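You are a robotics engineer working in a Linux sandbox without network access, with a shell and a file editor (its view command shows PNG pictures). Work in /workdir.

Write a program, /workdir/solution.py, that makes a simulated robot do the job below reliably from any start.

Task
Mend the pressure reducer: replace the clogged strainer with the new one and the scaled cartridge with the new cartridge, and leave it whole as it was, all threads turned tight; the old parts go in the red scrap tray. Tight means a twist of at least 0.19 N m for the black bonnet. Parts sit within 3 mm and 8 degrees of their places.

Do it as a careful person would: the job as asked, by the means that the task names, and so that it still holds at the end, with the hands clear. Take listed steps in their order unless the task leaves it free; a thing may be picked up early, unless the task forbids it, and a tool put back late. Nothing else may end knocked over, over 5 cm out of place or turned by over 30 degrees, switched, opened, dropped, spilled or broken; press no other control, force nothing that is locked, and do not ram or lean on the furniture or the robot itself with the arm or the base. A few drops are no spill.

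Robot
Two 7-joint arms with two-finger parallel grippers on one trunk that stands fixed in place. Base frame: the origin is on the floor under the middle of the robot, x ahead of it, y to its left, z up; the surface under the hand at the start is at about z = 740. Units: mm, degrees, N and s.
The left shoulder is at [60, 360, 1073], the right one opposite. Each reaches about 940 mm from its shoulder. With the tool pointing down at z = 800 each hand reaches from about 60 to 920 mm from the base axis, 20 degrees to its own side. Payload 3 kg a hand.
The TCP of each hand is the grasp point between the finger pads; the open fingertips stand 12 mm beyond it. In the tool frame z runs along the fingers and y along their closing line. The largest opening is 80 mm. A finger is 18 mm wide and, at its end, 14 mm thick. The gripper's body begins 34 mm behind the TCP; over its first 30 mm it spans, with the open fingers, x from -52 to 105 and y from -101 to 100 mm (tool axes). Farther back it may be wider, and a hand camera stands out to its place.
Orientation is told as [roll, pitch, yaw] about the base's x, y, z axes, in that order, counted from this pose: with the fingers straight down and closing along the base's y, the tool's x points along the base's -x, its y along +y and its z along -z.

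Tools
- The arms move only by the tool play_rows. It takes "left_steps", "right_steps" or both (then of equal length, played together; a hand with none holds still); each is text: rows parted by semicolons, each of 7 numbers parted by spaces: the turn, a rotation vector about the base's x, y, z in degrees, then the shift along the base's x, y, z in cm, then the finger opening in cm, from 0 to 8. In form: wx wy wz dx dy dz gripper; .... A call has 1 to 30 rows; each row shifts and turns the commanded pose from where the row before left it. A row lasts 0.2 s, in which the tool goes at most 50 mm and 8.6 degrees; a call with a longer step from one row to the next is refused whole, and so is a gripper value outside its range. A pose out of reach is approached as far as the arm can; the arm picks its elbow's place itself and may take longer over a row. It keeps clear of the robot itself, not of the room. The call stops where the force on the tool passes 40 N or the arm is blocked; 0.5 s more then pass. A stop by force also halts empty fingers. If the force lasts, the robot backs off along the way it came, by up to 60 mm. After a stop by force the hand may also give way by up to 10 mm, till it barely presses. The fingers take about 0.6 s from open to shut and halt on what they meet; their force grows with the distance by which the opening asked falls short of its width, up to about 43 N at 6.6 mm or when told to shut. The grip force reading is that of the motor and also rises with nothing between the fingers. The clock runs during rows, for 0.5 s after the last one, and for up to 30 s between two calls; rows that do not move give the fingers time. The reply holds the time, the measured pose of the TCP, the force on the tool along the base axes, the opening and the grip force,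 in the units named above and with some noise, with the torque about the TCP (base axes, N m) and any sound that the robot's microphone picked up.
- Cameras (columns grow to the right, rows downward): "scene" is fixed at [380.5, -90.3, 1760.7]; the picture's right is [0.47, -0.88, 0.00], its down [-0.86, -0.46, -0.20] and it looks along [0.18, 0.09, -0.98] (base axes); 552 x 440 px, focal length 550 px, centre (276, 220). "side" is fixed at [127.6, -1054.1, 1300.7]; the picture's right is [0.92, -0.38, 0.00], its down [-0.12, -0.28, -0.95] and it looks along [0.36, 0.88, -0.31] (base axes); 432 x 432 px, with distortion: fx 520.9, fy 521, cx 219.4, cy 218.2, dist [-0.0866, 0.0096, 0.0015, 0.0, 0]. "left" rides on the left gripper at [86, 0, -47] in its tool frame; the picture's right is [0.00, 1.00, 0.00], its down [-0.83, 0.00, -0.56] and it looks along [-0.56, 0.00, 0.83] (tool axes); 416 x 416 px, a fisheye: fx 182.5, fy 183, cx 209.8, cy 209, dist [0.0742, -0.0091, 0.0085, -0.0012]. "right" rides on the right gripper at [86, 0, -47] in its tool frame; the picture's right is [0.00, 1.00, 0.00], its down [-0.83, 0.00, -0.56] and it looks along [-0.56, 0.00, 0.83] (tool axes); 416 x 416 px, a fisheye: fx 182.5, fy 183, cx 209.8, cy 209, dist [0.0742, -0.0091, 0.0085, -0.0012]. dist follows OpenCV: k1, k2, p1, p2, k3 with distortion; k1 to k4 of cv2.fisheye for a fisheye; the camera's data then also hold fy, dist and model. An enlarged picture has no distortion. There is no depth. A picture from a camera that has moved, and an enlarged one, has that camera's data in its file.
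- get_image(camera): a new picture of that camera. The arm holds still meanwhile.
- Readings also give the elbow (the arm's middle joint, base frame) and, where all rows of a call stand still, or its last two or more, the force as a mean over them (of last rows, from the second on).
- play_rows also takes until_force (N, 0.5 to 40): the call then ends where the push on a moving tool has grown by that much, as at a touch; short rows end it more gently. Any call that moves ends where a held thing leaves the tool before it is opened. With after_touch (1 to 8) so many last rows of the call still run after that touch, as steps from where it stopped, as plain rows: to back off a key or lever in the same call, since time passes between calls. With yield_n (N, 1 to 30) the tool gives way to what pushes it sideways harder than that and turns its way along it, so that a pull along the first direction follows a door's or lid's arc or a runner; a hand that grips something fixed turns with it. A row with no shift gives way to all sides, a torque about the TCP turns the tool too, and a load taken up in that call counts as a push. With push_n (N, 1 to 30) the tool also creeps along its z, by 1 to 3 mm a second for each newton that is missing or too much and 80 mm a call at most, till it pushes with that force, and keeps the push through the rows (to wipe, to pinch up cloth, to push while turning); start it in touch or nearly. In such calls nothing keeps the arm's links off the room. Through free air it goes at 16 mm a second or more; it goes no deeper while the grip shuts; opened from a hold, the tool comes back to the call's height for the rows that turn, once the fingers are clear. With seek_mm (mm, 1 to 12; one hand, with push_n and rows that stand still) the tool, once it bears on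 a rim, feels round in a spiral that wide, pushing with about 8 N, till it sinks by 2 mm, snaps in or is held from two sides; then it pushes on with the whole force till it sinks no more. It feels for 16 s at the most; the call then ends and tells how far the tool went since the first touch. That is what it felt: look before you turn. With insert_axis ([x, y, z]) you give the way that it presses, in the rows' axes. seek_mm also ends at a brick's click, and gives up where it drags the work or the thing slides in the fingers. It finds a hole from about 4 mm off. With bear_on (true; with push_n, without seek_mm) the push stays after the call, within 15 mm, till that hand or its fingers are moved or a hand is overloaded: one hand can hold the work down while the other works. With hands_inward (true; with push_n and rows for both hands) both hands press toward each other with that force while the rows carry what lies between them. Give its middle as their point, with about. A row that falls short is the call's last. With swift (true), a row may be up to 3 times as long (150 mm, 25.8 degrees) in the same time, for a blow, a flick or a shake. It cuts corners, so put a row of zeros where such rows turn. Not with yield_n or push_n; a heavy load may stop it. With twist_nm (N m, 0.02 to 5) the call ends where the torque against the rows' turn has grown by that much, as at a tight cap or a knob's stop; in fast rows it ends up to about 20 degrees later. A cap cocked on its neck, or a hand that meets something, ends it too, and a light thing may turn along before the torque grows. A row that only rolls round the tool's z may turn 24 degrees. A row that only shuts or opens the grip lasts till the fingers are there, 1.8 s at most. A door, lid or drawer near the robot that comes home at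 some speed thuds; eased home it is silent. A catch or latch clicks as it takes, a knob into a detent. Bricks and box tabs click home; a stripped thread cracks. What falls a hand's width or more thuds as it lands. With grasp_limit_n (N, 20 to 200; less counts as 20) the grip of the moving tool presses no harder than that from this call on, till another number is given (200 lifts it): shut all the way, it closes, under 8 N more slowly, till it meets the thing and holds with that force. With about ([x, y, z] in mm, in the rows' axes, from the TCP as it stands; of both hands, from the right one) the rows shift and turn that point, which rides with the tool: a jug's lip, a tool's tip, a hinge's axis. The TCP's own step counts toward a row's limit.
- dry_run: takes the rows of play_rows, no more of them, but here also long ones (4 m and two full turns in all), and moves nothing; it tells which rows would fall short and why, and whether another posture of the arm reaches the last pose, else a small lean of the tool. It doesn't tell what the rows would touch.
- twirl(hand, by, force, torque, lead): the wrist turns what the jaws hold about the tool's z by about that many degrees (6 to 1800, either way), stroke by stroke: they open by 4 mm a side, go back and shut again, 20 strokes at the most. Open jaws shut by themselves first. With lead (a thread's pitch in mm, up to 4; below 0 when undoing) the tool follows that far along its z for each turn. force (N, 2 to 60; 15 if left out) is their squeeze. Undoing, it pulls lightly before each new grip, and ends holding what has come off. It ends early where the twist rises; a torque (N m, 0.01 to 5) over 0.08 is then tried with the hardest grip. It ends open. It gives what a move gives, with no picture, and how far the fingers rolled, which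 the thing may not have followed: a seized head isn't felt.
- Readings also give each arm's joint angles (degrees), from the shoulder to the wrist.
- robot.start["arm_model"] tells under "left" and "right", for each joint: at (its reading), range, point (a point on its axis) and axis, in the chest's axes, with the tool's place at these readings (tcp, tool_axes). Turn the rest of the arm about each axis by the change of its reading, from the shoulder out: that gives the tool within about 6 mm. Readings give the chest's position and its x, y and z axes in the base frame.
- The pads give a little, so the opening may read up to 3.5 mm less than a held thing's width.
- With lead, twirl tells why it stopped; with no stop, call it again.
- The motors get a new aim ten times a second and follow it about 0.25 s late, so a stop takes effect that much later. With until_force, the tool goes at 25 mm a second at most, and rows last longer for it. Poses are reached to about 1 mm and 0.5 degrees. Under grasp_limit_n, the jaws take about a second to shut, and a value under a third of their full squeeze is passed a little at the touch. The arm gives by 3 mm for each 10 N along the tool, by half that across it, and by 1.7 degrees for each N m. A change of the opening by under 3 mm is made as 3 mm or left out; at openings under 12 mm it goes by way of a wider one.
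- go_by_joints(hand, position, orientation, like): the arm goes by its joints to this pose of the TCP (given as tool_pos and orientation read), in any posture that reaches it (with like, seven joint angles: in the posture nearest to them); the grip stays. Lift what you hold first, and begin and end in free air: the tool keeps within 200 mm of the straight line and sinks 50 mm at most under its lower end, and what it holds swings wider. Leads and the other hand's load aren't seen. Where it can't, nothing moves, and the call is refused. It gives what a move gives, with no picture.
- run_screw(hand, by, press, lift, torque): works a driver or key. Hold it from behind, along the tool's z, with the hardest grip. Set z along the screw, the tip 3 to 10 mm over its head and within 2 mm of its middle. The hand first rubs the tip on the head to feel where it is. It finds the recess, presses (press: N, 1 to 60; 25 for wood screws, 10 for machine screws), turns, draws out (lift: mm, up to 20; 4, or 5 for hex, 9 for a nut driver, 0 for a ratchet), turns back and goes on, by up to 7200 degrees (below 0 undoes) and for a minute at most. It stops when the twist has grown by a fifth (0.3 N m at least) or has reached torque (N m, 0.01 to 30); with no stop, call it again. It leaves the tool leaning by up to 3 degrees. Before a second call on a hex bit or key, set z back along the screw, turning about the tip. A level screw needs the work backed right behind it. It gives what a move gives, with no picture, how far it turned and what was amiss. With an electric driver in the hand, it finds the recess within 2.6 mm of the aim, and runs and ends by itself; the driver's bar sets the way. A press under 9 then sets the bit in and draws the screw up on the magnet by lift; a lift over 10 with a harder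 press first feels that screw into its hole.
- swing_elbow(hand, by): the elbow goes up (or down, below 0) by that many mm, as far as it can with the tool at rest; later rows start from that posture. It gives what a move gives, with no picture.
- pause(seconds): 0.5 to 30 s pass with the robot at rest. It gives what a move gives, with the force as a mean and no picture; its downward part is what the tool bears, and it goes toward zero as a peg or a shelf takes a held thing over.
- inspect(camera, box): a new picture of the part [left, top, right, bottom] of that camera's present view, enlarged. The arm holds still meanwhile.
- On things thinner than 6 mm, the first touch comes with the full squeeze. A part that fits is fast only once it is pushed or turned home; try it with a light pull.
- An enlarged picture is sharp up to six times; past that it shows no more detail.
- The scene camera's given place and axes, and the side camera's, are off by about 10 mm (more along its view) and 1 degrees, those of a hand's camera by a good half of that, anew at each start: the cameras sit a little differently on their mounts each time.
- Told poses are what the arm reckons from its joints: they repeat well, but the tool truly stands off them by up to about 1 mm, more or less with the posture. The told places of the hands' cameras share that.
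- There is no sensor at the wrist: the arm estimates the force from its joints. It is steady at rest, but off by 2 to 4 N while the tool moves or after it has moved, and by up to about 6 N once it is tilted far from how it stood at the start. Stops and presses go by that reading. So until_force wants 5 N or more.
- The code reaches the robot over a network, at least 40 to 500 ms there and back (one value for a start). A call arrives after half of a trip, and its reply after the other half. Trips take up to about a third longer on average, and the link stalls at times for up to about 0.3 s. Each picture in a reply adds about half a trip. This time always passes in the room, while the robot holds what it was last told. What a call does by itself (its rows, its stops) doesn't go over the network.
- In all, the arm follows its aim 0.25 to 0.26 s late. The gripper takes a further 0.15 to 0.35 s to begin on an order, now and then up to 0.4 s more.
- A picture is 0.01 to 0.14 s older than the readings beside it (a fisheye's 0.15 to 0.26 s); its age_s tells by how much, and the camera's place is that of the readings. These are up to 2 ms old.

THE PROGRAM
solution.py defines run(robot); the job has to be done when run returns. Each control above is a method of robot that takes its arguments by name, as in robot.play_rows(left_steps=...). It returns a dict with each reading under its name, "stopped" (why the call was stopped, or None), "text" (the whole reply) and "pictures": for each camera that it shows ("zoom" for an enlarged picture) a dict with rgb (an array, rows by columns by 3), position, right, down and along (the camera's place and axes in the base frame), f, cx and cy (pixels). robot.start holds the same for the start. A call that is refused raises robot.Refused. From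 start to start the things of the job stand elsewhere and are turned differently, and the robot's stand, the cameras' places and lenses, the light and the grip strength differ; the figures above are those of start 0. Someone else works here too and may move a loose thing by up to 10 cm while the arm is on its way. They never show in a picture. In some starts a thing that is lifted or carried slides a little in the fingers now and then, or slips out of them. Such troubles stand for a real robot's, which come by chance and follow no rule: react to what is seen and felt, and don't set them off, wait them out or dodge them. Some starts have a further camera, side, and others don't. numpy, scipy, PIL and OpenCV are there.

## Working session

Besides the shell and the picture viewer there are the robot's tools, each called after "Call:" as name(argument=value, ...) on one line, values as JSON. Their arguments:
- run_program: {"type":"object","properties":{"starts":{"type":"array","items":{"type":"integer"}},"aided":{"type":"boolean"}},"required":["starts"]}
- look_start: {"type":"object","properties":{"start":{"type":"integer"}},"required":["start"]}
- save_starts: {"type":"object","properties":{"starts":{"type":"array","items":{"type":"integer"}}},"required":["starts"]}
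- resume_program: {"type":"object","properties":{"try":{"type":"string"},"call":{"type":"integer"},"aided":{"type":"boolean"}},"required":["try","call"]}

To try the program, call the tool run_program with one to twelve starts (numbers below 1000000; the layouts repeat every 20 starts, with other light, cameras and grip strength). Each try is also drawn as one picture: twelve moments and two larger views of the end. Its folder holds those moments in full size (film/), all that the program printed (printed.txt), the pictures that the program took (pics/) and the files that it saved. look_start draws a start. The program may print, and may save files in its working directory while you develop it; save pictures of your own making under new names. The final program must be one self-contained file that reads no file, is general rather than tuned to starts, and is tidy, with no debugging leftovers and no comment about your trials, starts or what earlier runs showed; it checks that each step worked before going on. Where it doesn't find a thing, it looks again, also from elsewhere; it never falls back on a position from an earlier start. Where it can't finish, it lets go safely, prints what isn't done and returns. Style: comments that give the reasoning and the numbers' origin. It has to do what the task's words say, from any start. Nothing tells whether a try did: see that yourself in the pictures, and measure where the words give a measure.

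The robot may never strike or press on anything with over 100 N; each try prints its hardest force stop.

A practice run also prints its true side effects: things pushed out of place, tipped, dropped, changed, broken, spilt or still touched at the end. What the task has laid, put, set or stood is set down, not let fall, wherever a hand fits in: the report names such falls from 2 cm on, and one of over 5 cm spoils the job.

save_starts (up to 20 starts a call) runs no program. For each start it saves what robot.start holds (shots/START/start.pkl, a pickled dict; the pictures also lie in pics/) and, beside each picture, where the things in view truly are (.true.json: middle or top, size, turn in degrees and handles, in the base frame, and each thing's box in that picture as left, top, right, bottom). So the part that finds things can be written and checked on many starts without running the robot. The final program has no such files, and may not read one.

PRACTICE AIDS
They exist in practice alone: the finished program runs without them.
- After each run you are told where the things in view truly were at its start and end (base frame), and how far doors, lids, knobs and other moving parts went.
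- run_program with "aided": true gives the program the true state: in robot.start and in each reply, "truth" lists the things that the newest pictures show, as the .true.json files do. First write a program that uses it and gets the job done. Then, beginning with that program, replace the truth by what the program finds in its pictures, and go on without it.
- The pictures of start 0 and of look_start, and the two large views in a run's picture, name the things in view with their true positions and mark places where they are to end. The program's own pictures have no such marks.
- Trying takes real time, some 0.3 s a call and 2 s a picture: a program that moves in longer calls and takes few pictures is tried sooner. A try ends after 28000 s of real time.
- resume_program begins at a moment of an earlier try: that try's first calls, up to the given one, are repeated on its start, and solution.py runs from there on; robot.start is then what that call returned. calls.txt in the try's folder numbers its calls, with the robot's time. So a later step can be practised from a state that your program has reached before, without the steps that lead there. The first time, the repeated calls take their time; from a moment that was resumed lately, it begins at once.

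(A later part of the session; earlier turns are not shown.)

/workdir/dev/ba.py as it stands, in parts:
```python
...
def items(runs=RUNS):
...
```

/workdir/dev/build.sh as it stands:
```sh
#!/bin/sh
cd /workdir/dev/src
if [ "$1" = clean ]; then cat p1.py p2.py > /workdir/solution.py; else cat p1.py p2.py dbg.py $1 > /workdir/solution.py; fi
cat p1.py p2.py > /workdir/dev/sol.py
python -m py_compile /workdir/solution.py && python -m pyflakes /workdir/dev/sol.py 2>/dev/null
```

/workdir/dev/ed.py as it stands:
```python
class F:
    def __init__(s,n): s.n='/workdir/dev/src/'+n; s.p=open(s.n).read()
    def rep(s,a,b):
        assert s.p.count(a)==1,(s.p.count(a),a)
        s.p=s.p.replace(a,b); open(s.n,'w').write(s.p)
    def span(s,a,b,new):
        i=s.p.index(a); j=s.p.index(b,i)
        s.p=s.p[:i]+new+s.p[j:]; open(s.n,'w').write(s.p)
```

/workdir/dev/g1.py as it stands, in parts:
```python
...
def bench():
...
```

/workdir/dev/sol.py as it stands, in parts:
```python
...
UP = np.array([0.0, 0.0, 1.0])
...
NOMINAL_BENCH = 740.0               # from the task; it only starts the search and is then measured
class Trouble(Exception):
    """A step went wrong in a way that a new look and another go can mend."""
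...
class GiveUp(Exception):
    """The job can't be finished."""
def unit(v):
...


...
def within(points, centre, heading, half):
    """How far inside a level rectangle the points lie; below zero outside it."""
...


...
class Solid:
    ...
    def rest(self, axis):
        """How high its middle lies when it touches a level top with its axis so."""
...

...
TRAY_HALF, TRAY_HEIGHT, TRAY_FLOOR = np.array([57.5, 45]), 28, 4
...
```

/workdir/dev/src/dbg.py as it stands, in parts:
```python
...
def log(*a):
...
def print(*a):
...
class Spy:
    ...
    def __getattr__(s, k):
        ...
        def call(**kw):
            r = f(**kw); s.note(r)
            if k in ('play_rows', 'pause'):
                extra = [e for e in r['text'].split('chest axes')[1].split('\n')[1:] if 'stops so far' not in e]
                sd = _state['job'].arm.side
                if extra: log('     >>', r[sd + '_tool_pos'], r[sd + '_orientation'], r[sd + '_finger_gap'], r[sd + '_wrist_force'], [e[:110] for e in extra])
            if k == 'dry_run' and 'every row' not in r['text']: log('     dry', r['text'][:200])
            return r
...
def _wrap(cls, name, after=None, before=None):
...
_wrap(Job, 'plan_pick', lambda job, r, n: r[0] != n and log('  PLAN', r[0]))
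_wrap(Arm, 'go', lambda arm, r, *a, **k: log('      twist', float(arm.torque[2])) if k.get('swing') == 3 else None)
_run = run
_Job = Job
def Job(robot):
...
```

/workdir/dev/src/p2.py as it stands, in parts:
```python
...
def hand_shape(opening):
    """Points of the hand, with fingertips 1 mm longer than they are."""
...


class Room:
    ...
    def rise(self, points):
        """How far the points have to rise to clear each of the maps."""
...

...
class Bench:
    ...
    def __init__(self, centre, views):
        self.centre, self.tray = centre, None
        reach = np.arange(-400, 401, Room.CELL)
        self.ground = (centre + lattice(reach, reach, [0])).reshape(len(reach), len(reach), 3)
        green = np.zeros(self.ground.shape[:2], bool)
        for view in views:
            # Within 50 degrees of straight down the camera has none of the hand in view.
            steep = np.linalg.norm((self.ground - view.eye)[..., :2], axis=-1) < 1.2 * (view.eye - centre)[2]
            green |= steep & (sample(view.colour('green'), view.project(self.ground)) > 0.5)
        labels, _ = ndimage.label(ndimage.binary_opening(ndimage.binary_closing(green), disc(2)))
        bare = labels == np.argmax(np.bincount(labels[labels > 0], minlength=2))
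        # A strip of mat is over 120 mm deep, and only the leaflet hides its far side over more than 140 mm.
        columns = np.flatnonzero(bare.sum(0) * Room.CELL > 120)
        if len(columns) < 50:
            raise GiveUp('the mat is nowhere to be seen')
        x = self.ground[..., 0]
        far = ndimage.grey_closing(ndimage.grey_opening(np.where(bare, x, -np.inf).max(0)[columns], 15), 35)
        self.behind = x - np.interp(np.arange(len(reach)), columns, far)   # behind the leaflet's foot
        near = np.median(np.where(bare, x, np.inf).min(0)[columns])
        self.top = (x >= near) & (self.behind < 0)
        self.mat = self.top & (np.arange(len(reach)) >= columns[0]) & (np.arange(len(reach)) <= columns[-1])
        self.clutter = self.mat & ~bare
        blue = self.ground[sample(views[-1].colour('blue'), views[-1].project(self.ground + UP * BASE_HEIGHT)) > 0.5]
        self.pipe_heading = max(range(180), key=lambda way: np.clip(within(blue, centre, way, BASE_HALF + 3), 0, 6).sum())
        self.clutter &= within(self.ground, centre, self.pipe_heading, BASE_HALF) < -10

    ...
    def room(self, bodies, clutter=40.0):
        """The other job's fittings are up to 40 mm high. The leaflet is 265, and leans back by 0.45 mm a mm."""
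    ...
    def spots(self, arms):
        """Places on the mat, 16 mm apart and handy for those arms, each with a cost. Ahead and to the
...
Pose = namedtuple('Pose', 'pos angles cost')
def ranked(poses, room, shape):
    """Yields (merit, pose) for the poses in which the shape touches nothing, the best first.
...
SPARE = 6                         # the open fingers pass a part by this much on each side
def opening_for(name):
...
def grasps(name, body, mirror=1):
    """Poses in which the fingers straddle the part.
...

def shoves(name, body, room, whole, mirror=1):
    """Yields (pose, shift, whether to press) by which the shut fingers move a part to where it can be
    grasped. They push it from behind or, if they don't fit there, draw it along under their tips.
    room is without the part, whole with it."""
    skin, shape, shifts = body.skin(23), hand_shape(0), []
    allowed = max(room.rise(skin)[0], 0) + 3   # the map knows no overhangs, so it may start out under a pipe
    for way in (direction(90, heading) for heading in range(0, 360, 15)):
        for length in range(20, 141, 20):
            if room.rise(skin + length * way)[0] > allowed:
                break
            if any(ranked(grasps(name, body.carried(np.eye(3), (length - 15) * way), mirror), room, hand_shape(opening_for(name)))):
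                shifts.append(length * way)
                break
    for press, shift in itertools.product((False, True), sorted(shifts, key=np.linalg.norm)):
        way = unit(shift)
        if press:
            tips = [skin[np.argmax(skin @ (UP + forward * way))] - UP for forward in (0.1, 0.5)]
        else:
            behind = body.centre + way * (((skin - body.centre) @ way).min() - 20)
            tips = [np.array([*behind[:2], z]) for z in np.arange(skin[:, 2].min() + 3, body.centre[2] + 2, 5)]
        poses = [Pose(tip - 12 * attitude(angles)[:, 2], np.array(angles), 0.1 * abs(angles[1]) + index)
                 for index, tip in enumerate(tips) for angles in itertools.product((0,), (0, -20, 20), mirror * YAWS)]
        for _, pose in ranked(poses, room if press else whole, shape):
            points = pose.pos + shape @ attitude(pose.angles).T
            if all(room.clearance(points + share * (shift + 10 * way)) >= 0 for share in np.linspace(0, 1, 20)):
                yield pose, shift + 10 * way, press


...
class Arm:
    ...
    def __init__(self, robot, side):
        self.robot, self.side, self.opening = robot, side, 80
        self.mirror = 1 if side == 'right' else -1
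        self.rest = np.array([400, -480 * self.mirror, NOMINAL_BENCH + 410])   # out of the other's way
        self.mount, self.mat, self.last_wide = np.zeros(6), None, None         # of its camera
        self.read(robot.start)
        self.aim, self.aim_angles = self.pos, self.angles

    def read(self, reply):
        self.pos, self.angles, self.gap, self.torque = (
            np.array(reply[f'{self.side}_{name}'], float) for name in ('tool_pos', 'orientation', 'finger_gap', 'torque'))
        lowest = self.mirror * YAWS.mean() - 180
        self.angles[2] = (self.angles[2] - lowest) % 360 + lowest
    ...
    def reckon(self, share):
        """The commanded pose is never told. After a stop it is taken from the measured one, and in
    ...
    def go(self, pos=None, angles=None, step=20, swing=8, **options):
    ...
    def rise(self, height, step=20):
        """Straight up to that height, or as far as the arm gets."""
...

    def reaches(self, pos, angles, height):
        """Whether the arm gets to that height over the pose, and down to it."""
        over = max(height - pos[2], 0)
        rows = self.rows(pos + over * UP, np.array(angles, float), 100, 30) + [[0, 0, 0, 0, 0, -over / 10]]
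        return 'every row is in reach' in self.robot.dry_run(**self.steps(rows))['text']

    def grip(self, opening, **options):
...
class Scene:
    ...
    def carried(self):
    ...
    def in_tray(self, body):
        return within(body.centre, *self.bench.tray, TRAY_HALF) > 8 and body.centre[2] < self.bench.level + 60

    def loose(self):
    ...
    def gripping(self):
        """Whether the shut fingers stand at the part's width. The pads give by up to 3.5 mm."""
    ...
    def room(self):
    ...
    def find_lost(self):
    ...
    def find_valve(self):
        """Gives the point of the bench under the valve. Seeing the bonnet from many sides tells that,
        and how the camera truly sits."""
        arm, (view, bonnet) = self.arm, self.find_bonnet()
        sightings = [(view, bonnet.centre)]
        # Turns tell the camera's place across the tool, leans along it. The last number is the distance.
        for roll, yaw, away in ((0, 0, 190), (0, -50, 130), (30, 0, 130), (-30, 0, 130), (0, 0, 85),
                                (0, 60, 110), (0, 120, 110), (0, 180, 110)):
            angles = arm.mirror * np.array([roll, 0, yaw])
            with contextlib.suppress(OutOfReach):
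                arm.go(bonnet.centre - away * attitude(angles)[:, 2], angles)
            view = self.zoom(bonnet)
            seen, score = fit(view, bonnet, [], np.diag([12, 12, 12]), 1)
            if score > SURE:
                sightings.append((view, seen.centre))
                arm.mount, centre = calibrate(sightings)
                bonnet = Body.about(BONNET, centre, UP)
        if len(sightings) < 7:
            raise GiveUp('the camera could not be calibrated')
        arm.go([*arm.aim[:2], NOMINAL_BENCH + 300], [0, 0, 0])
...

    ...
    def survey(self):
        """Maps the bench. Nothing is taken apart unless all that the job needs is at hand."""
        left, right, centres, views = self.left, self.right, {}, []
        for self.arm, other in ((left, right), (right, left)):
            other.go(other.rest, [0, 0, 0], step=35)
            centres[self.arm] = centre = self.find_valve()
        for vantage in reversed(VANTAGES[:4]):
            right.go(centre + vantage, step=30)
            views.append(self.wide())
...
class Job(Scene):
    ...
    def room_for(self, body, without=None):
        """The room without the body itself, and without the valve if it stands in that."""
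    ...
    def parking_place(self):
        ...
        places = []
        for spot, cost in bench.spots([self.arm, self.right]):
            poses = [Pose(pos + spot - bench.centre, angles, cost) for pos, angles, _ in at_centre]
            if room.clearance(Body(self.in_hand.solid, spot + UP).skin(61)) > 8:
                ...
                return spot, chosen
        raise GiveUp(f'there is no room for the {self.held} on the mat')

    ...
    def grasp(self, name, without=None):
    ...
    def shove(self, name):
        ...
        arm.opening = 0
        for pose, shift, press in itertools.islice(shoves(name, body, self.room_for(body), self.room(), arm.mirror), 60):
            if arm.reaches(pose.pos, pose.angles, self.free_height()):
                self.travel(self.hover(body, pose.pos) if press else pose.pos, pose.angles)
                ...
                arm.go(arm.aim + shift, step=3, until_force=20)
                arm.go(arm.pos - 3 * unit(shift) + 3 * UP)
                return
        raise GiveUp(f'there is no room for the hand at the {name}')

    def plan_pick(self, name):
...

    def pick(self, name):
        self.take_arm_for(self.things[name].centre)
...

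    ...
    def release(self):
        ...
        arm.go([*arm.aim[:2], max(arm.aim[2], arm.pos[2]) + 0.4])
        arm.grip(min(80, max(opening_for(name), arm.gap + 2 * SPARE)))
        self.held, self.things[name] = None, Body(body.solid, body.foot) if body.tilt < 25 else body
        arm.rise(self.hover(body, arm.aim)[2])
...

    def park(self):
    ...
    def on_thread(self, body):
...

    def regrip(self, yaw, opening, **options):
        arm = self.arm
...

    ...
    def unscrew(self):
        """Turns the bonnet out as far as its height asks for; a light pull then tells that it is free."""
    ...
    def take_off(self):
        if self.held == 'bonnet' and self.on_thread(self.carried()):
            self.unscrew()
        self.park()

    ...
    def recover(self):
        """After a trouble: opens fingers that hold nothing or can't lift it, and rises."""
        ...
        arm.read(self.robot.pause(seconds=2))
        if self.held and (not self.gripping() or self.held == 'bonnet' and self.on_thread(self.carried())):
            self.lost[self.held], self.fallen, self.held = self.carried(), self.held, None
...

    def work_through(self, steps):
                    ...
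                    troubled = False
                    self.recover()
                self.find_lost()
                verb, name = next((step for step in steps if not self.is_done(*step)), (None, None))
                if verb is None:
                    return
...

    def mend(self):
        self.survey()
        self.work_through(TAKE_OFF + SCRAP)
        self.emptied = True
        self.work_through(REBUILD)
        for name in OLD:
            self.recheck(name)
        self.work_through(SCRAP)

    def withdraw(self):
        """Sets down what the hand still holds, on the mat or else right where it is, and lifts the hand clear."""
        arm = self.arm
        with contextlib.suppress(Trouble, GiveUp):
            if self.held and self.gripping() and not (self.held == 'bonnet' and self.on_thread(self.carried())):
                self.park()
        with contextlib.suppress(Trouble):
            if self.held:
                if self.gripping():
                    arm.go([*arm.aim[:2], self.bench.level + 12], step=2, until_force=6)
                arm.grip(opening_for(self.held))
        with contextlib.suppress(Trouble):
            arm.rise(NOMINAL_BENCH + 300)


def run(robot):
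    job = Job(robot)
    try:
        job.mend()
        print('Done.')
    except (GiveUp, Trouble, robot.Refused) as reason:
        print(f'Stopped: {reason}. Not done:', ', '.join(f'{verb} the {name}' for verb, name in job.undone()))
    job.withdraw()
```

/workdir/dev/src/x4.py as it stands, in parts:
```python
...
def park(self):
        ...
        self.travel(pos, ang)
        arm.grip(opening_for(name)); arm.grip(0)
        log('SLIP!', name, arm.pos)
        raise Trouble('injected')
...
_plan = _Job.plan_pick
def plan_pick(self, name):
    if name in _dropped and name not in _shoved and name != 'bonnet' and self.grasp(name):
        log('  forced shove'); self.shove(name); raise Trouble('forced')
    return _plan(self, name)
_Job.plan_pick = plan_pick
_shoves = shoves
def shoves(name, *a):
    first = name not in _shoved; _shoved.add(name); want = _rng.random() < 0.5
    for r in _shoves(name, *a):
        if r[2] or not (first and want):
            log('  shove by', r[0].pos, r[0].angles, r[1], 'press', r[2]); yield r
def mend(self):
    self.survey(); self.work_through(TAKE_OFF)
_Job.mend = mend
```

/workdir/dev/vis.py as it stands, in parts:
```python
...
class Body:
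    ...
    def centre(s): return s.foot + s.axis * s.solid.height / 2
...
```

View /tmp/a.png

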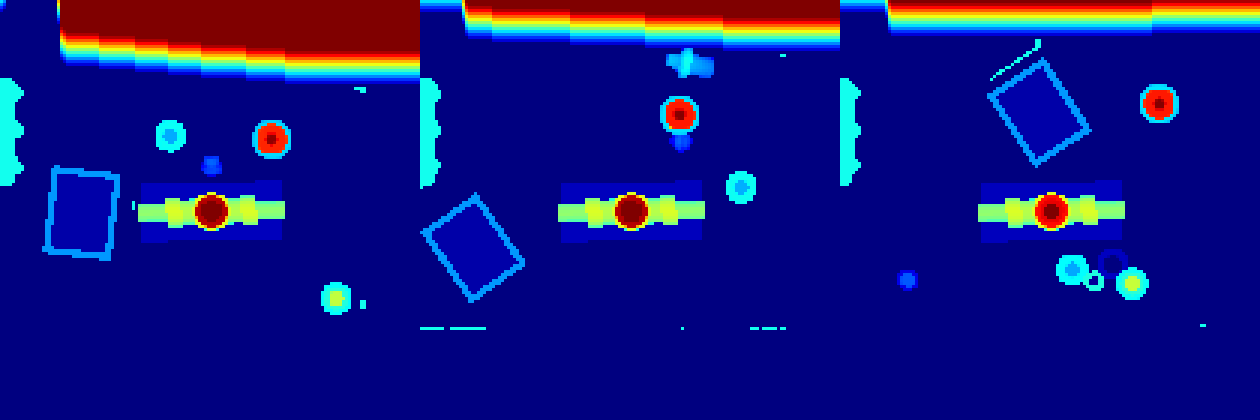

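```bash
cd /workdir/runs; sed -n '108,126p' 027_start18/log.txt | cut -c1-200; grep -n " 41[0-9]\.[0-9] s\| 42[0-9]\.[0-9] s" 027_start18/calls.txt | head -12; cat > /workdir/solution.py <<'E'
import numpy as np
def run(robot):
    s=robot.start
    print(s['right_joint angles'], s['right_tool_pos'], s['right_orientation'], s['right_elbow'])
    if 'arm_model' in s: print([(j['range']) for j in s['arm_model']['right']['joints']] if isinstance(s['arm_model']['right'],dict) and 'joints' in s['arm_model']['right'] else s['arm_model']['right'])
    for z in (1050,):
        try:
            r=robot.go_by_joints(hand='right',position=[560,-100,z],orientation=[0,0,0],like=[7.1, 5.7, 4.9, 108.9, -0.5, 65.4, 12.1])
            print(r['text'][:900])
        except robot.Refused as e: print('refused',e)
E
```

```text
 405.6   lower bonnet r [580.6 -46.5 827.4] [ -0.2 -53.2  80.2] 35.6
 405.6     fit #79 bonnet sc 0.59 foot [581.2 -48.  753.4] tilt 3.8 shift [ 0.5  0.6 -1.2] err [-0.3 -0.6 -0.7] 4
 409.6     fit #80 bonnet sc 0.56 foot [580.7 -48.5 740.4] tilt 2.5 shift [-0.6 -0.3  0.1] err [-0.6 -0.4 -0.7] 3
 409.6   short by -0.9
 409.6   release bonnet r [580.9 -48.3 814.3] [  0. -54.  80.] 35.9
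 413.7     fit #81 bonnet sc 0.61 foot [580.5 -49.6 738.6] tilt 0.6 shift [-0.3 -0.5 -1.8] err [-0.6 -0.1 -1.4] 0
 413.7 PICK SPRING PLATE r [581.2 -48.8 867.5] [ -0.1 -53.9  80.1] 61.8
 413.7      dry right hand would fall short: row 1, 2, 3, 4 (row 1: joint 5, 6 at its end (1 is at the shoulder); short by 9.0 mm and 4.0 degrees; another posture of the arm reaches the last pose)
 413.7      dry right hand would fall short: row 2, 3, 4 (row 2: joint 6, 7 at its end (1 is at the shoulder); short by 71.0 mm and 28.0 degrees; another posture of the arm reaches the last pose)
 413.7      dry right hand would fall short: row 2, 3, 4, 5 (row 2: joint 6, 7 at its end (1 is at the shoulder); short by 20.0 mm and 9.0 degrees; another posture of the arm reaches the last pose)
 413.7      dry right hand would fall short: row 1, 2, 3, 4 (row 1: joint 5, 6 at its end (1 is at the shoulder); short by 25.0 mm and 10.0 degrees; another posture of the arm reaches the last pose)
 413.7      dry right hand would fall short: row 2, 3, 4, 5 (row 2: joint 6, 7 at its end (1 is at the shoulder); short by 19.0 mm and 10.0 degrees; another posture of the arm reaches the last pose)
 413.7      dry right hand would fall short: row 2, 3, 4, 5 (row 2: joint 6, 7 at its end (1 is at the shoulder); short by 20.0 mm and 12.0 degrees; another posture of the arm reaches the last pose)
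 413.7      dry right hand would fall short: row 3, 4, 5, 6 (row 3: joint 6, 7 at its end (1 is at the shoulder); short by 34.0 mm and 22.0 degrees; another posture of the arm reaches the last pose)
 413.7      dry right hand would fall short: row 1, 2, 3, 4, 5 (row 1: joint 5, 6 at its end (1 is at the shoulder); short by 14.0 mm and 7.0 degrees; another posture of the arm reaches the last pose)
 413.7     chose [484.9  14.8 890.1] [  0   0 -10] cost 1.97 clear 20
 419.0 PRINT Trouble: the arm fell short
 419.0 RECOVER NONE r [534.8 -18.8 921.2] [  0.2 -28.9  37.1] 36.7
 423.9 PICK SPRING PLATE r [533.8 -19.5 929. ] [  0.1 -28.9  37.3] 56.8
223:223 411.1 s play_rows
224:224 412.3 s play_rows
225:225 413.7 s play_rows
226:226 413.8 s inspect
227:227 414.4 s dry_run
228:228 414.5 s dry_run
229:229 414.6 s dry_run
230:230 414.7 s dry_run
231:231 414.8 s dry_run
232:232 414.9 s dry_run
233:233 415.1 s dry_run
234:234 415.2 s dry_run
```

Call:
resume_program(try="027_start18", call=225)

```text
start 18: the program ran to its end; ended at 417 s after 1 calls; force stops 0; side effects: none; picture: runs/028_start18/film.png
truly, at the start (base frame, mm): new strainer middle [431.0, -142.0, 759.0], turned 62.0 degrees; new cartridge middle [391.0, 61.0, 769.0], turned 160.0 degrees; black bonnet middle [485.0, 15.0, 857.0], turned -90.0 degrees; scrap top [471.0, 188.0, 744.0], turned -78.0 degrees; long cut tube middle [542.0, 310.0, 754.0], turned 0.0 degrees; long cut tube middle [590.0, 310.0, 754.0], turned 0.0 degrees; red scrap tray middle [471.0, 188.0, 754.0], turned -78.0 degrees; long cut tube middle [638.0, 310.0, 754.0], turned 0.0 degrees; red-handled ball valve middle [454.0, 399.0, 765.0], turned -84.0 degrees; bright copper tee middle [397.0, 336.0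, 749.0], turned 175.0 degrees
truly, at the end (base frame, mm): new strainer middle [431.0, -142.0, 759.0], turned 62.0 degrees; new cartridge middle [391.0, 61.0, 769.0], turned 160.0 degrees; yellow slip ring middle [485.0, 15.0, 833.0], turned -90.0 degrees; red valve spring middle [485.0, 15.0, 852.0], turned -90.0 degrees; brass spring plate middle [485.0, 15.0, 876.0], turned -90.0 degrees; black bonnet middle [581.0, -49.0, 791.0], turned -80.0 degrees; clogged strainer middle [485.0, 15.0, 803.0], turned -90.0 degrees; scaled cartridge middle [485.0, 15.0, 818.0], turned -90.0 degrees; scrap top [471.0, 188.0, 744.0], turned -78.0 degrees; pressure reducer leaflet middle [864.0, 27.0, 873.0], turned -76.0 degrees; red-handled ball valve middle [454.0, 399.0, 765.0], turned -84.0 degrees; bright end cap middle [394.0, 500.0, 747.0], turned 90.0 degrees; bright end cap middle [402.0, 445.0, 747.0], turned 90.0 degrees; bright end cap middle [400.0, 555.0, 747.0], turned 90.0 degrees; blue-handled ball valve middle [434.0, 612.0, 765.0], turned -98.0 degrees; bright copper elbow middle [468.0, 506.0, 749.0], turned 155.0 degrees
[-16.9, 53.9, 33.0, 100.6, -121.6, -31.5, 49.8] [581.1, -48.3, 867.5] [-0.1, -53.9, 80.1] [355.7, -403.0, 1202.9]
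{'at': [10.34, -12.04, 5.79, 121.32, 1.25, 70.65, 15.58], 'range': [[-164.0, 164.0], [-99.0, 99.0], [-164.0, 164.0], [6.0, 174.0], [-164.0, 164.0], [-33.0, 179.0], [-209.0, 119.0]], 'point': [[60.0, -360.0, 0.0], [60.0, -360.0, 0.0], [-4.8, -371.8, 309.1], [72.7, -349.2, 326.2], [447.5, -242.8, 276.8], [447.5, -242.8, 276.8], [532.3, -219.2, 169.8]], 'axis': [[0.0, 0.0, 1.0], [-0.1795, 0.9838, 0.0], [-0.2051, -0.0374, 0.978], [-0.2756, 0.961, -0.021], [0.9089, 0.2534, -0.3312], [-0.2688, 0.9632, -0.0005], [0.0003, -0.0005, -1.0]], 'slides': [False, False, False, False, False, False, False], 'tcp': [532.3, -219.3, 69.8], 'tool_axes': [[-1.0, -0.0001, -0.0003], [-0.0001, 1.0, -0.0005], [0.0003, -0.0005, -1.0]]}
time: 417.3
left_tool_pos: [399.5, 480.3, 1149.7]
left_orientation: [-0.1, -0.1, 0.1]
left_wrist_force: [1.1, 0.7, -1.9]
left_torque: [0.26, 0.01, -0.16]
left_finger_gap: 80.1
left_gripper_force: 0.1
left_joint angles: [-0.5, -37.7, -15.3, 141.1, -9.5, 75.7, -10.3]
left_elbow: [-71.1, 381.2, 1371.8]
right_tool_pos: [560.0, -100.3, 1050.0]
right_orientation: [-0.1, 0.1, 0.0]
right_wrist_force: [1.5, -2.0, -0.6]
right_torque: [0.2, 0.14, -0.3]
right_finger_gap: 61.8
right_gripper_force: 0.0
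right_joint angles: [17.0, 3.9, 10.6, 116.9, -0.9, 59.3, 28.1]
right_elbow: [154.1, -315.0, 1383.1]
chest position: [-0.1, 0.0, 1072.9]
chest axes: [[1.0, 0.0, 0.0], [0.0, 1.0, 0.0], [0.0, 0.0, 1.0]]
```

```bash
cd /workdir/dev; python - <<'E'
from ed import F
f=F('p2.py')
f.rep("""        self.aim, self.aim_angles = self.pos, self.angles

    def read(self, reply):
        self.pos, self.angles, self.gap, self.torque = (
            np.array(reply[f'{self.side}_{name}'], float) for name in ('tool_pos', 'orientation', 'finger_gap', 'torque'))
""","""        self.aim, self.aim_angles, self.first_joints = self.pos, self.angles, self.joints

    def read(self, reply):
        names = 'tool_pos', 'orientation', 'finger_gap', 'torque', 'joint angles'
        self.pos, self.angles, self.gap, self.torque, self.joints = (
            np.array(reply[f'{self.side}_{name}'], float) for name in names)
""")
f.rep("""    def reaches(self, pos, angles, height):""","""    def unwind(self):
        \"\"\"Leaning far outward can flip the wrist over (joint 5), and straight moves don't undo that.\"\"\"
        if abs(self.joints[4]) > 90:
            self.rise(self.rest[2] - 80)
            with contextlib.suppress(self.robot.Refused):
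                self.read(self.robot.go_by_joints(hand=self.side, position=self.rest.tolist(), orientation=[0, 0, 0],
                                                  like=self.first_joints.tolist()))
                self.reckon(1)

    def reaches(self, pos, angles, height):""")
f.rep("""                    self.recover()
                self.find_lost()
""","""                    self.recover()
                self.arm.unwind()
                self.find_lost()
""")
f.rep("raise GiveUp(f'there is no room for the {self.held} on the mat')","raise Trouble(f'there is no room for the {self.held} on the mat')")
f.rep("""                arm.go(arm.pos - 3 * unit(shift) + 3 * UP)
                return
        raise GiveUp(f'there is no room for the hand at the {name}')
""","""                arm.go(arm.pos - 3 * unit(shift) + 3 * UP)
                return True
        return False
""")
f.span("    def plan_pick(self, name):","    def pick(self, name):",'''    def plan_pick(self, name):
        """What to take, and how. If the hand has no room at the part, a loose one in the way goes first,
        or the part is pushed into the open, or else its neighbours are cleared away one by one."""
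        if pose := self.grasp(name):
            return name, pose
        near = sorted((math.dist(body.centre, self.things[name].centre), other) for other, body in self.loose().items())
        movable = [(other, pose) for away, other in near if other != name and away < 200 and (pose := self.grasp(other))]
        for other, pose in movable:
            if self.grasp(name, self.things[other]):
                return other, pose
        if self.shove(name):
            raise Trouble(f'the {name} had to be pushed into the open')
        if not movable:
            raise GiveUp(f'there is no room for the hand at the {name}')
        return movable[0]

''')
f.rep("""        for spot, cost in bench.spots([self.arm, self.right]):
            poses = [Pose(pos + spot""","""        fallen = [body.centre for body in self.loose().values() if not body.upright and not self.in_tray(body)]
        for spot, cost in bench.spots([self.arm, self.right]):
            cost += sum(0.2 * max(0, 200 - math.dist(spot, centre)) for centre in fallen)   # a leaning hand needs 200 mm
            poses = [Pose(pos + spot""")
d=F('dbg.py')
d.rep("_wrap(Arm, 'go',","_wrap(Arm, 'unwind', before=lambda arm: abs(arm.joints[4]) > 90 and log('  UNWIND', arm.joints))\n_wrap(Arm, 'go',")
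d.rep("""if k == 'dry_run' and 'every row' not in r['text']: log('     dry', r['text'][:200])""","""if k == 'dry_run' and 'every row' not in r['text']: log('     dry', r['text'][:120])""")
E
./build.sh x4.py
```

```text
(no output)
```

Call:
run_program(starts=[18,9,3], aided=true)

```text
start 18: the program ran to its end; ended at 1347 s after 536 calls; force stops 0; side effects: pv spring on the floor; picture: runs/029_start18/film.png
truly, at the start (base frame, mm): new strainer middle [431.0, -142.0, 759.0], turned 62.0 degrees; new cartridge middle [391.0, 61.0, 769.0], turned 160.0 degrees; black bonnet middle [485.0, 15.0, 857.0], turned -90.0 degrees; scrap top [471.0, 188.0, 744.0], turned -78.0 degrees; long cut tube middle [542.0, 310.0, 754.0], turned 0.0 degrees; long cut tube middle [590.0, 310.0, 754.0], turned 0.0 degrees; red scrap tray middle [471.0, 188.0, 754.0], turned -78.0 degrees; long cut tube middle [638.0, 310.0, 754.0], turned 0.0 degrees; red-handled ball valve middle [454.0, 399.0, 765.0], turned -84.0 degrees; bright copper tee middle [397.0, 336.0, 749.0], turned 175.0 degrees
truly, at the end (base frame, mm): new strainer middle [431.0, -142.0, 759.0], turned 62.0 degrees; new cartridge middle [391.0, 61.0, 769.0], turned 160.0 degrees; yellow slip ring middle [485.0, 15.0, 833.0], turned -90.0 degrees; brass spring plate middle [641.0, 22.0, 751.0], turned 109.0 degrees; black bonnet middle [662.0, -145.0, 791.0], turned 111.0 degrees; clogged strainer middle [485.0, 15.0, 803.0], turned -90.0 degrees; scaled cartridge middle [485.0, 15.0, 818.0], turned -90.0 degrees; scrap top [471.0, 188.0, 744.0], turned -78.0 degrees; red-handled ball valve middle [454.0, 399.0, 765.0], turned -84.0 degrees; bright end cap middle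 [394.0, 500.0, 747.0], turned 90.0 degrees; bright end cap middle [402.0, 445.0, 747.0], turned 90.0 degrees; bright end cap middle [400.0, 555.0, 747.0], turned 90.0 degrees; bright copper elbow middle [468.0, 506.0, 749.0], turned 155.0 degrees; blue-handled ball valve middle [434.0, 612.0, 765.0], turned -98.0 degrees; red scrap tray middle [471.0, 188.0, 754.0], turned -78.0 degrees; bright copper tee middle [397.0, 336.0, 749.0], turned 175.0 degrees
Trouble: injected
Trouble: the bonnet had to be pushed into the open
Trouble: the bonnet had to be pushed into the open
Trouble: injected
Trouble: the spring plate had to be pushed into the open
Trouble: the spring plate had to be pushed into the open
Trouble: the spring plate had to be pushed into the open
Trouble: injected
Trouble: forced
Stopped: the spring is nowhere to be seen. Not done: take off the spring, take off the slip ring, scrap the old cartridge, scrap the old strainer, fit the new strainer, fit the new cartridge, fit the slip ring, fit the spring, fit the spring plate, fit the bonnet, tighten the bonnet

start 9: the program ran to its end; ended at 1144 s after 639 calls; force stops 0; side effects: none; picture: runs/029_start9/film.png
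truly, at the start (base frame, mm): new strainer middle [586.0, 120.0, 759.0], turned -27.0 degrees; new cartridge middle [369.0, -102.0, 769.0], turned 83.0 degrees; black bonnet middle [485.0, 65.0, 857.0], turned -90.0 degrees; scrap top [482.0, 239.0, 744.0], turned -97.0 degrees; long cut tube middle [542.0, 360.0, 754.0], turned 0.0 degrees; long cut tube middle [590.0, 360.0, 754.0], turned 0.0 degrees; long cut tube middle [638.0, 360.0, 754.0], turned 0.0 degrees; red-handled ball valve middle [454.0, 449.0, 765.0], turned -84.0 degrees; red scrap tray middle [482.0, 239.0, 754.0], turned -97.0 degrees; bright copper tee middle [397.0, 386.0, 749.0], turned 175.0 degrees; pressure reducer leaflet middle [759.0, 46.0, 873.0], turned -95.0 degrees
truly, at the end (base frame, mm): new strainer middle [586.0, 120.0, 759.0], turned -27.0 degrees; new cartridge middle [369.0, -102.0, 769.0], turned 83.0 degrees; yellow slip ring middle [558.0, 18.0, 744.0], turned 90.0 degrees; red valve spring middle [382.0, 292.0, 760.0], turned -93.0 degrees; brass spring plate middle [381.0, 176.0, 751.0], turned -63.0 degrees; black bonnet middle [471.0, -97.0, 791.0], turned -18.0 degrees; clogged strainer middle [485.0, 65.0, 803.0], turned -90.0 degrees; scaled cartridge middle [485.0, 66.0, 818.0], turned -90.0 degrees; scrap top [485.0, 239.0, 744.0], turned -96.0 degrees; red scrap tray middle [485.0, 239.0, 754.0], turned -96.0 degrees; pressure reducer leaflet middle [759.0, 46.0, 873.0], turned -95.0 degrees; red-handled ball valve middle [454.0, 449.0, 765.0], turned -84.0 degrees; bright end cap middle [402.0, 495.0, 747.0], turned 90.0 degrees; bright end cap middle [394.0, 550.0, 747.0], turned 90.0 degrees; bright copper tee middle [397.0, 386.0, 749.0], turned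 175.0 degrees; long cut tube middle [542.0, 360.0, 754.0], turned 0.0 degrees
Trouble: injected
Trouble: injected
Trouble: forced
Trouble: stopped in row 6 (right hand): the held thing left the tool
Trouble: the spring plate had to be pushed into the open
Trouble: injected
Trouble: forced
Trouble: injected
Done.

start 3: the program ran to its end; ended at 919 s after 468 calls; force stops 0; side effects: none; picture: runs/029_start3/film.png
truly, at the start (base frame, mm): new strainer middle [568.0, -181.0, 759.0], turned 88.0 degrees; new cartridge middle [695.0, -132.0, 769.0], turned 8.0 degrees; black bonnet middle [535.0, -35.0, 857.0], turned -90.0 degrees; scrap top [487.0, 174.0, 744.0], turned -54.0 degrees; long cut tube middle [592.0, 260.0, 754.0], turned 0.0 degrees; red scrap tray middle [487.0, 174.0, 754.0], turned -54.0 degrees; red-handled ball valve middle [504.0, 349.0, 765.0], turned -84.0 degrees; bright copper tee middle [447.0, 286.0, 749.0], turned 175.0 degrees; long cut tube middle [640.0, 260.0, 754.0], turned 0.0 degrees; long cut tube middle [688.0, 260.0, 754.0], turned 0.0 degrees; bright end cap middle [452.0, 395.0, 747.0], turned 90.0 degrees; bright copper elbow middle [517.0, 456.0, 749.0], turned 155.0 degrees; bright end cap middle [444.0, 450.0, 747.0], turned 90.0 degrees; bright end cap middle [450.0, 505.0, 747.0], turned 90.0 degrees
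truly, at the end (base frame, mm): new strainer middle [568.0, -181.0, 759.0], turned 88.0 degrees; new cartridge middle [732.0, -129.0, 757.0], turned 83.0 degrees; yellow slip ring middle [435.0, -58.0, 744.0], turned 8.0 degrees; red valve spring middle [418.0, 62.0, 760.0], turned -71.0 degrees; brass spring plate middle [680.0, 78.0, 751.0], turned -1.0 degrees; black bonnet middle [488.0, -179.0, 791.0], turned -14.0 degrees; clogged strainer middle [535.0, -35.0, 803.0], turned -90.0 degrees; scaled cartridge middle [535.0, -35.0, 818.0], turned -90.0 degrees; scrap top [487.0, 174.0, 744.0], turned -54.0 degrees; red scrap tray middle [487.0, 174.0, 754.0], turned -54.0 degrees; pressure reducer leaflet middle [854.0, -30.0, 873.0], turned -92.0 degrees; blue-handled ball valve middle [484.0, 562.0, 765.0], turned -98.0 degrees; bright end cap middle [444.0, 450.0, 747.0], turned 90.0 degrees; bright end cap middle [450.0, 505.0, 747.0], turned 90.0 degrees; bright end cap middle [452.0, 395.0, 747.0], turned 90.0 degrees; long cut tube middle [592.0, 260.0, 754.0], turned 0.0 degrees
Trouble: injected
Trouble: the new cartridge may have been moved
Trouble: injected
Trouble: forced
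Trouble: injected
Trouble: forced
Trouble: injected
Done.
```

```bash
cd /workdir/runs; grep "shove by\|PLAN\|SLIP!\|UNWIND\|heard\|forced shove" 029_start18/log.txt | cut -c1-140; grep -n "shove by" -B8 029_start18/log.txt | tail -9 | cut -c1-170; echo; grep "shove by\|PLAN\|UNWIND" 029_start[93]/log.txt | cut -c1-130; echo;  grep "idn.*spring plate sc 0.[5-9]" 029_start18/log.txt | cut -c1-100 | tail -12
```

```text
 220.0 SLIP! bonnet [531.9 -58.2 868.2]
 282.7   shove by [732.9  53.8 803.6] [  0 -20  25] [-86.9  23.3   0. ] press True
 329.7   shove by [773.3 -56.4 774.2] [  0 -20  25] [-65.  112.6   0. ] press False
 490.9      >> [520.1, -32.6, 845.1] [0.0, 35.1, 5.2] 36.5 [1.1, -2.0, 1.7] ['heard: thud']
 492.1 SLIP! spring plate [520.1 -32.6 845. ]
 523.4   PLAN bonnet
 563.9   shove by [549.1  12.5 772.5] [  0 -20 170] [ 21.2 -21.2   0. ] press True
 609.7   shove by [550.3  35.5 758.9] [  0 -20 155] [ -0. -30.   0.] press False
 651.4   shove by [528.8 -58.6 759.2] [  0 -20 170] [ 38.8 144.9   0. ] press False
 849.7 SLIP! spring [450.8 -52.8 839.7]
 890.2   forced shove
 890.2   shove by [333.3 -63.5 774.8] [  0   0 -55] [-29.    7.8   0. ] press True
 908.9      >> [333.5, -63.9, 775.6] [0.0, 0.1, -54.9] 0.0 [1.5, -1.8, -1.8] ['heard: thud']
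262- 872.4   found True cpu 29.38
263- 872.4   recheck old cartridge r [345.  -45.6 868.2] [0.1 0.  0.2] 20.0
264- 872.4   confirm r [345.  -45.6 868.2] [0.1 0.  0.2] 20.0
265- 890.2     idn #145 old cartridge sc 0.63 foot [485.5  14.6 788.6] tilt 0.4 shift [ 0.2 -0.6 -0.7] err [ 0.3 -0.5  0.1] 0
266- 890.2 PICK SPRING r [485.7  14.8 918.8] [0.  0.1 0.2] 20.0
267- 890.2     chose [344.  -45.6 756.5] [ 0.  15.  62.4] cost 27.12 clear 20
268- 890.2   forced shove
269- 890.2   shove spring r [485.7  14.8 918.8] [0.  0.1 0.2] 20.0
270: 890.2   shove by [333.3 -63.5 774.8] [  0   0 -55] [-29.    7.8   0. ] press True

029_start3/log.txt: 223.5   PLAN new cartridge
029_start3/log.txt: 465.3   shove by [ 637.1 -118.7  774.3] [  0   0 -10] [-29.    7.8   0. ] press True
029_start3/log.txt: 587.6   PLAN spring plate
029_start3/log.txt: 617.6   shove by [ 613.1 -128.4  775.3] [  0   0 -10] [30.  0.  0.] press True
029_start9/log.txt: 404.4   shove by [590.4 -26.2 773.9] [  0   0 -10] [-29.    7.8   0. ] press True
029_start9/log.txt: 730.5   shove by [405.5 217.4 776.7] [  0   0 -10] [-29.    7.8   0. ] press True
029_start9/log.txt: 921.9   shove by [395.2  -2.2 776.3] [  0   0 -10] [-29.    7.8   0. ] press True

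 274.9     idn #48 spring plate sc 0.63 foot [485.3  14.5 865.3] tilt 0.7 shift [-0.  -0.5 -0. ] err
 502.1     idn #90 spring plate sc 0.57 foot [542.2  17.8 759.4] tilt 177.3 hd -158 shift [ 0.6  2.5
 517.8     idn #92 spring plate sc 0.61 foot [539.8  16.1 762.2] tilt 179.4 hd 29 shift [-1.8 -1.4  
 594.0     idn #101 spring plate sc 0.58 foot [554.8  -2.6 755.6] tilt 115.8 hd 127 shift [  8.9 -10
 609.7     idn #103 spring plate sc 0.54 foot [552.3  -2.9 755.2] tilt 116.6 hd 126 shift [-2.3 -0.2
 651.4     idn #109 spring plate sc 0.57 foot [535.7 -36.4 755.5] tilt 116.3 hd 106 shift [-6.3  1.3
 684.3     idn #111 spring plate sc 0.6 foot [556.6 114.7 754.9] tilt 115.9 hd -142 shift [-0.3  1.6
 694.8     idn #112 spring plate sc 0.5 foot [556.3 114.7 754.1] tilt 115.7 hd -141 shift [-0.2 -0.2
 764.8     idn #126 spring plate sc 0.53 foot [626.1  67.3 755.6] tilt 119.7 hd 153 shift [-1.3  0.7
 781.4     idn #130 spring plate sc 0.51 foot [626.   65.4 754.3] tilt 116.6 hd 140 shift [ 0.8  0.2
 818.0     idn #138 spring plate sc 0.72 foot [640.8  23.  740. ] tilt 0.1 shift [-8.2 17.  -1.9] er
 826.7     idn #139 spring plate sc 0.66 foot [641.   21.6 739.9] tilt 0.3 shift [ 0.1 -1.4 -0.2] er
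```

```bash
cd /workdir/dev; python - <<'E'
from ed import F
f=F('p2.py')
f.span("def shoves(name, body, room, whole, mirror=1):","        way = unit(shift)\n        if press:",'''def shoves(name, body, room, whole, edge, mirror=1):
    """Yields (pose, shift, whether to press) by which the shut fingers move a part to where it can be
    grasped. They push it from behind or, if they don't fit there, draw it along under their tips.
    room is without the part and whole with it. It may roll on by 100 mm, but not to x = edge."""
    skin, shape, fingers, shifts = body.skin(23), hand_shape(0), hand_shape(opening_for(name)), []
    allowed = max(room.rise(skin)[0], 0) + 3   # the map knows no overhangs, so it may start out under a pipe
    for way in (direction(90, heading) for heading in range(0, 360, 15)):
        for length in range(20, 141, 20):
            if room.rise(skin + length * way)[0] > allowed or body.centre[0] + (length + 100) * way[0] < edge:
                break
            if best := next(ranked(grasps(name, body.carried(np.eye(3), (length - 15) * way), mirror), room, fingers), None):
                shifts.append((0.3 * length - best[0], length * way))
                break
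    for press, (_, shift) in itertools.product((False, True), sorted(shifts, key=lambda entry: entry[0])):
''')
f.rep("""        for pose, shift, press in itertools.islice(shoves(name, body, self.room_for(body), self.room(), arm.mirror), 60):
""","""        ways = shoves(name, body, self.room_for(body), self.room(), self.bench.edge, arm.mirror)
        for pose, shift, press in itertools.islice(ways, 60):
""")
f.rep("""        near = np.median(np.where(bare, x, np.inf).min(0)[columns])
        self.top = (x >= near) & (self.behind < 0)
""","""        self.edge = np.median(np.where(bare, x, np.inf).min(0)[columns])   # the bench's front
        self.top = (x >= self.edge) & (self.behind < 0)
""")
E
grep -n "twist" /workdir/runs/025_start{2,5,1,12,14}/log.txt | awk '{printf "%s ", $NF} END{print ""}'; grep -n "tighten" -A30 /workdir/runs/025_start12/log.txt | cut -c1-230 | head -24
```

```text
-0.06 0.4 0.49 0.46 0.18 0.66 0.56 0.44 0.07 0.33 0.29 0.3 0.73 0.54 0.32 0.09 0.1 0.32 0.37 0.66 0.61 0.52 0.39 0.33 0.1 0.08 0.08 0.09 0.12 0.12 0.15 0.15 0.13 0.46 0.61 0.51 0.27 0.47 0.51 0.56 0.03 0.06 0.14 0.21 0.13 0.04 0.04 0.03 0.0 0.34 0.63 0.42 0.23 0.72 0.64 0.5 0.15 0.11 0.06 0.01 -0.06 -0.07 -0.01 0.0 -0.07 0.25 0.39 0.2 0.07 0.38 0.54 0.49 
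239: 697.1   tighten bonnet r [534.9 -85.1 886.7] [0.1 0.1 5. ] 35.0
240- 706.1      >> [535.3, -84.9, 885.7] [0.0, -0.1, 65.4] 36.3 [-1.4, -0.4, 0.8] ['stopped in row 7 (right hand): the torque grew by the amount asked; the commanded pose is now the measured one']
241- 711.1       twist 0.03
242- 713.9       twist 0.06
243- 715.0       twist 0.14
244- 716.2       twist 0.21
245- 717.3       twist 0.13
246- 718.5       twist 0.04
247- 719.6       twist 0.04
248- 720.8       twist 0.03
249- 787.9      >> [535.1, -85.2, 879.4] [0.1, 0.0, 84.7] 36.0 [-0.9, -0.1, 1.1] ['stopped in row 6 (right hand): the torque grew by the amount asked; the commanded pose is now the measured one']
250- 792.8       twist 0.0
251- 795.6       twist 0.34
252- 796.8       twist 0.63
253- 797.9       twist 0.42
254- 799.1       twist 0.23
255- 800.2       twist 0.72
256- 801.4       twist 0.64
257- 802.5       twist 0.5
258- 802.5     fit #144 bonnet sc 0.63 foot [535.5 -85.3 806. ] tilt 0.3 shift [-0.5 -0.9 -0.5] err [ 0.6 -0.4 -0. ] 0
259- 802.5   release bonnet r [535.6 -84.5 880. ] [ 0.   0.  49.5] 36.3
260- 806.8     fit #145 bonnet sc 0.63 foot [535.  -84.8 806.2] tilt 0.2 shift [-0.4  0.3  0.2] err [0.  0.  0.2] 0
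261- 806.8   recheck old cartridge r [534.9 -85.7 932.7] [ 0.   0.  48.5] 61.1
262- 806.8   confirm r [534.9 -85.7 932.7] [ 0.   0.  48.5] 61.1
```

```bash
cd /workdir/dev; python - <<'E'
from ed import F
f=F('p2.py')
f.rep("""        return within(body.centre, *self.bench.tray, TRAY_HALF) > 8 and body.centre[2] < self.bench.level + 60
""","""        tray = self.bench.tray
        return tray is not None and within(body.centre, *tray, TRAY_HALF) > 8 and body.centre[2] < tray.centre[2] + 60
""")
f.rep("""        left, right, centres, views = self.left, self.right, {}, []
        for self.arm, other in ((left, right), (right, left)):
            other.go(""","""        left, right, centres, views = self.left, self.right, {}, []
        self.bench, self.things, self.lost = None, {}, {}
        self.arm.rise(NOMINAL_BENCH + 300)
        for self.arm, other in ((left, right), (right, left)):
            other.go(""")
f.rep("raise GiveUp('the camera could not be calibrated')","raise Trouble('the camera could not be calibrated')")
f.rep("""    def mend(self):
        self.survey()
""","""    def mend(self):
        try:
            self.survey()
        except Trouble as trouble:
            print(f'Trouble: {trouble}')
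            self.survey()
""")
f.span("    def withdraw(self):","        print('Done.')",'''    def withdraw(self):
        """Sets down what the hand still holds, on the mat or else right where it is, and lifts the hand clear."""
        arm, hitches = self.arm, (Trouble, GiveUp, self.robot.Refused)
        with contextlib.suppress(*hitches):
            if self.held and self.gripping() and not self.holds_on_thread():
                self.park()
        with contextlib.suppress(*hitches):
            if self.held and self.gripping():
                arm.go([*arm.aim[:2], self.bench.level + 12], step=2, until_force=6)
        with contextlib.suppress(*hitches):
            if self.held:
                arm.grip(80)
            arm.rise(NOMINAL_BENCH + 300)


def run(robot):
    job = Job(robot)
    try:
        job.mend()
''')
f.rep("""    except (GiveUp, Trouble, robot.Refused) as reason:
""","""    except Exception as reason:   # whatever it was, the hand must not be left holding a part
""")
f.rep("""    def regrip(self, yaw""","""    def holds_on_thread(self):
        return self.held == 'bonnet' and self.on_thread(self.carried())

    def regrip(self, yaw""")
f.rep("""        if self.held == 'bonnet' and self.on_thread(self.carried()):
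            self.unscrew()""","""        if self.holds_on_thread():
            self.unscrew()""")
f.rep("(not self.gripping() or self.held == 'bonnet' and self.on_thread(self.carried()))","(not self.gripping() or self.holds_on_thread())")
f.rep("""        arm.grip(min(80, max(opening_for(name), arm.gap + 2 * SPARE)))
""","""        arm.grip(opening_for(name))
""")
d=F('dbg.py')
d.rep("_run = run\n","""_mend = Job.mend
def mend(self):
    try: _mend(self)
    except (GiveUp, Trouble): raise
    except Exception: log(traceback.format_exc()); raise
Job.mend = mend
_run = run
""")
E
./build.sh
```

```text
(no output)
```

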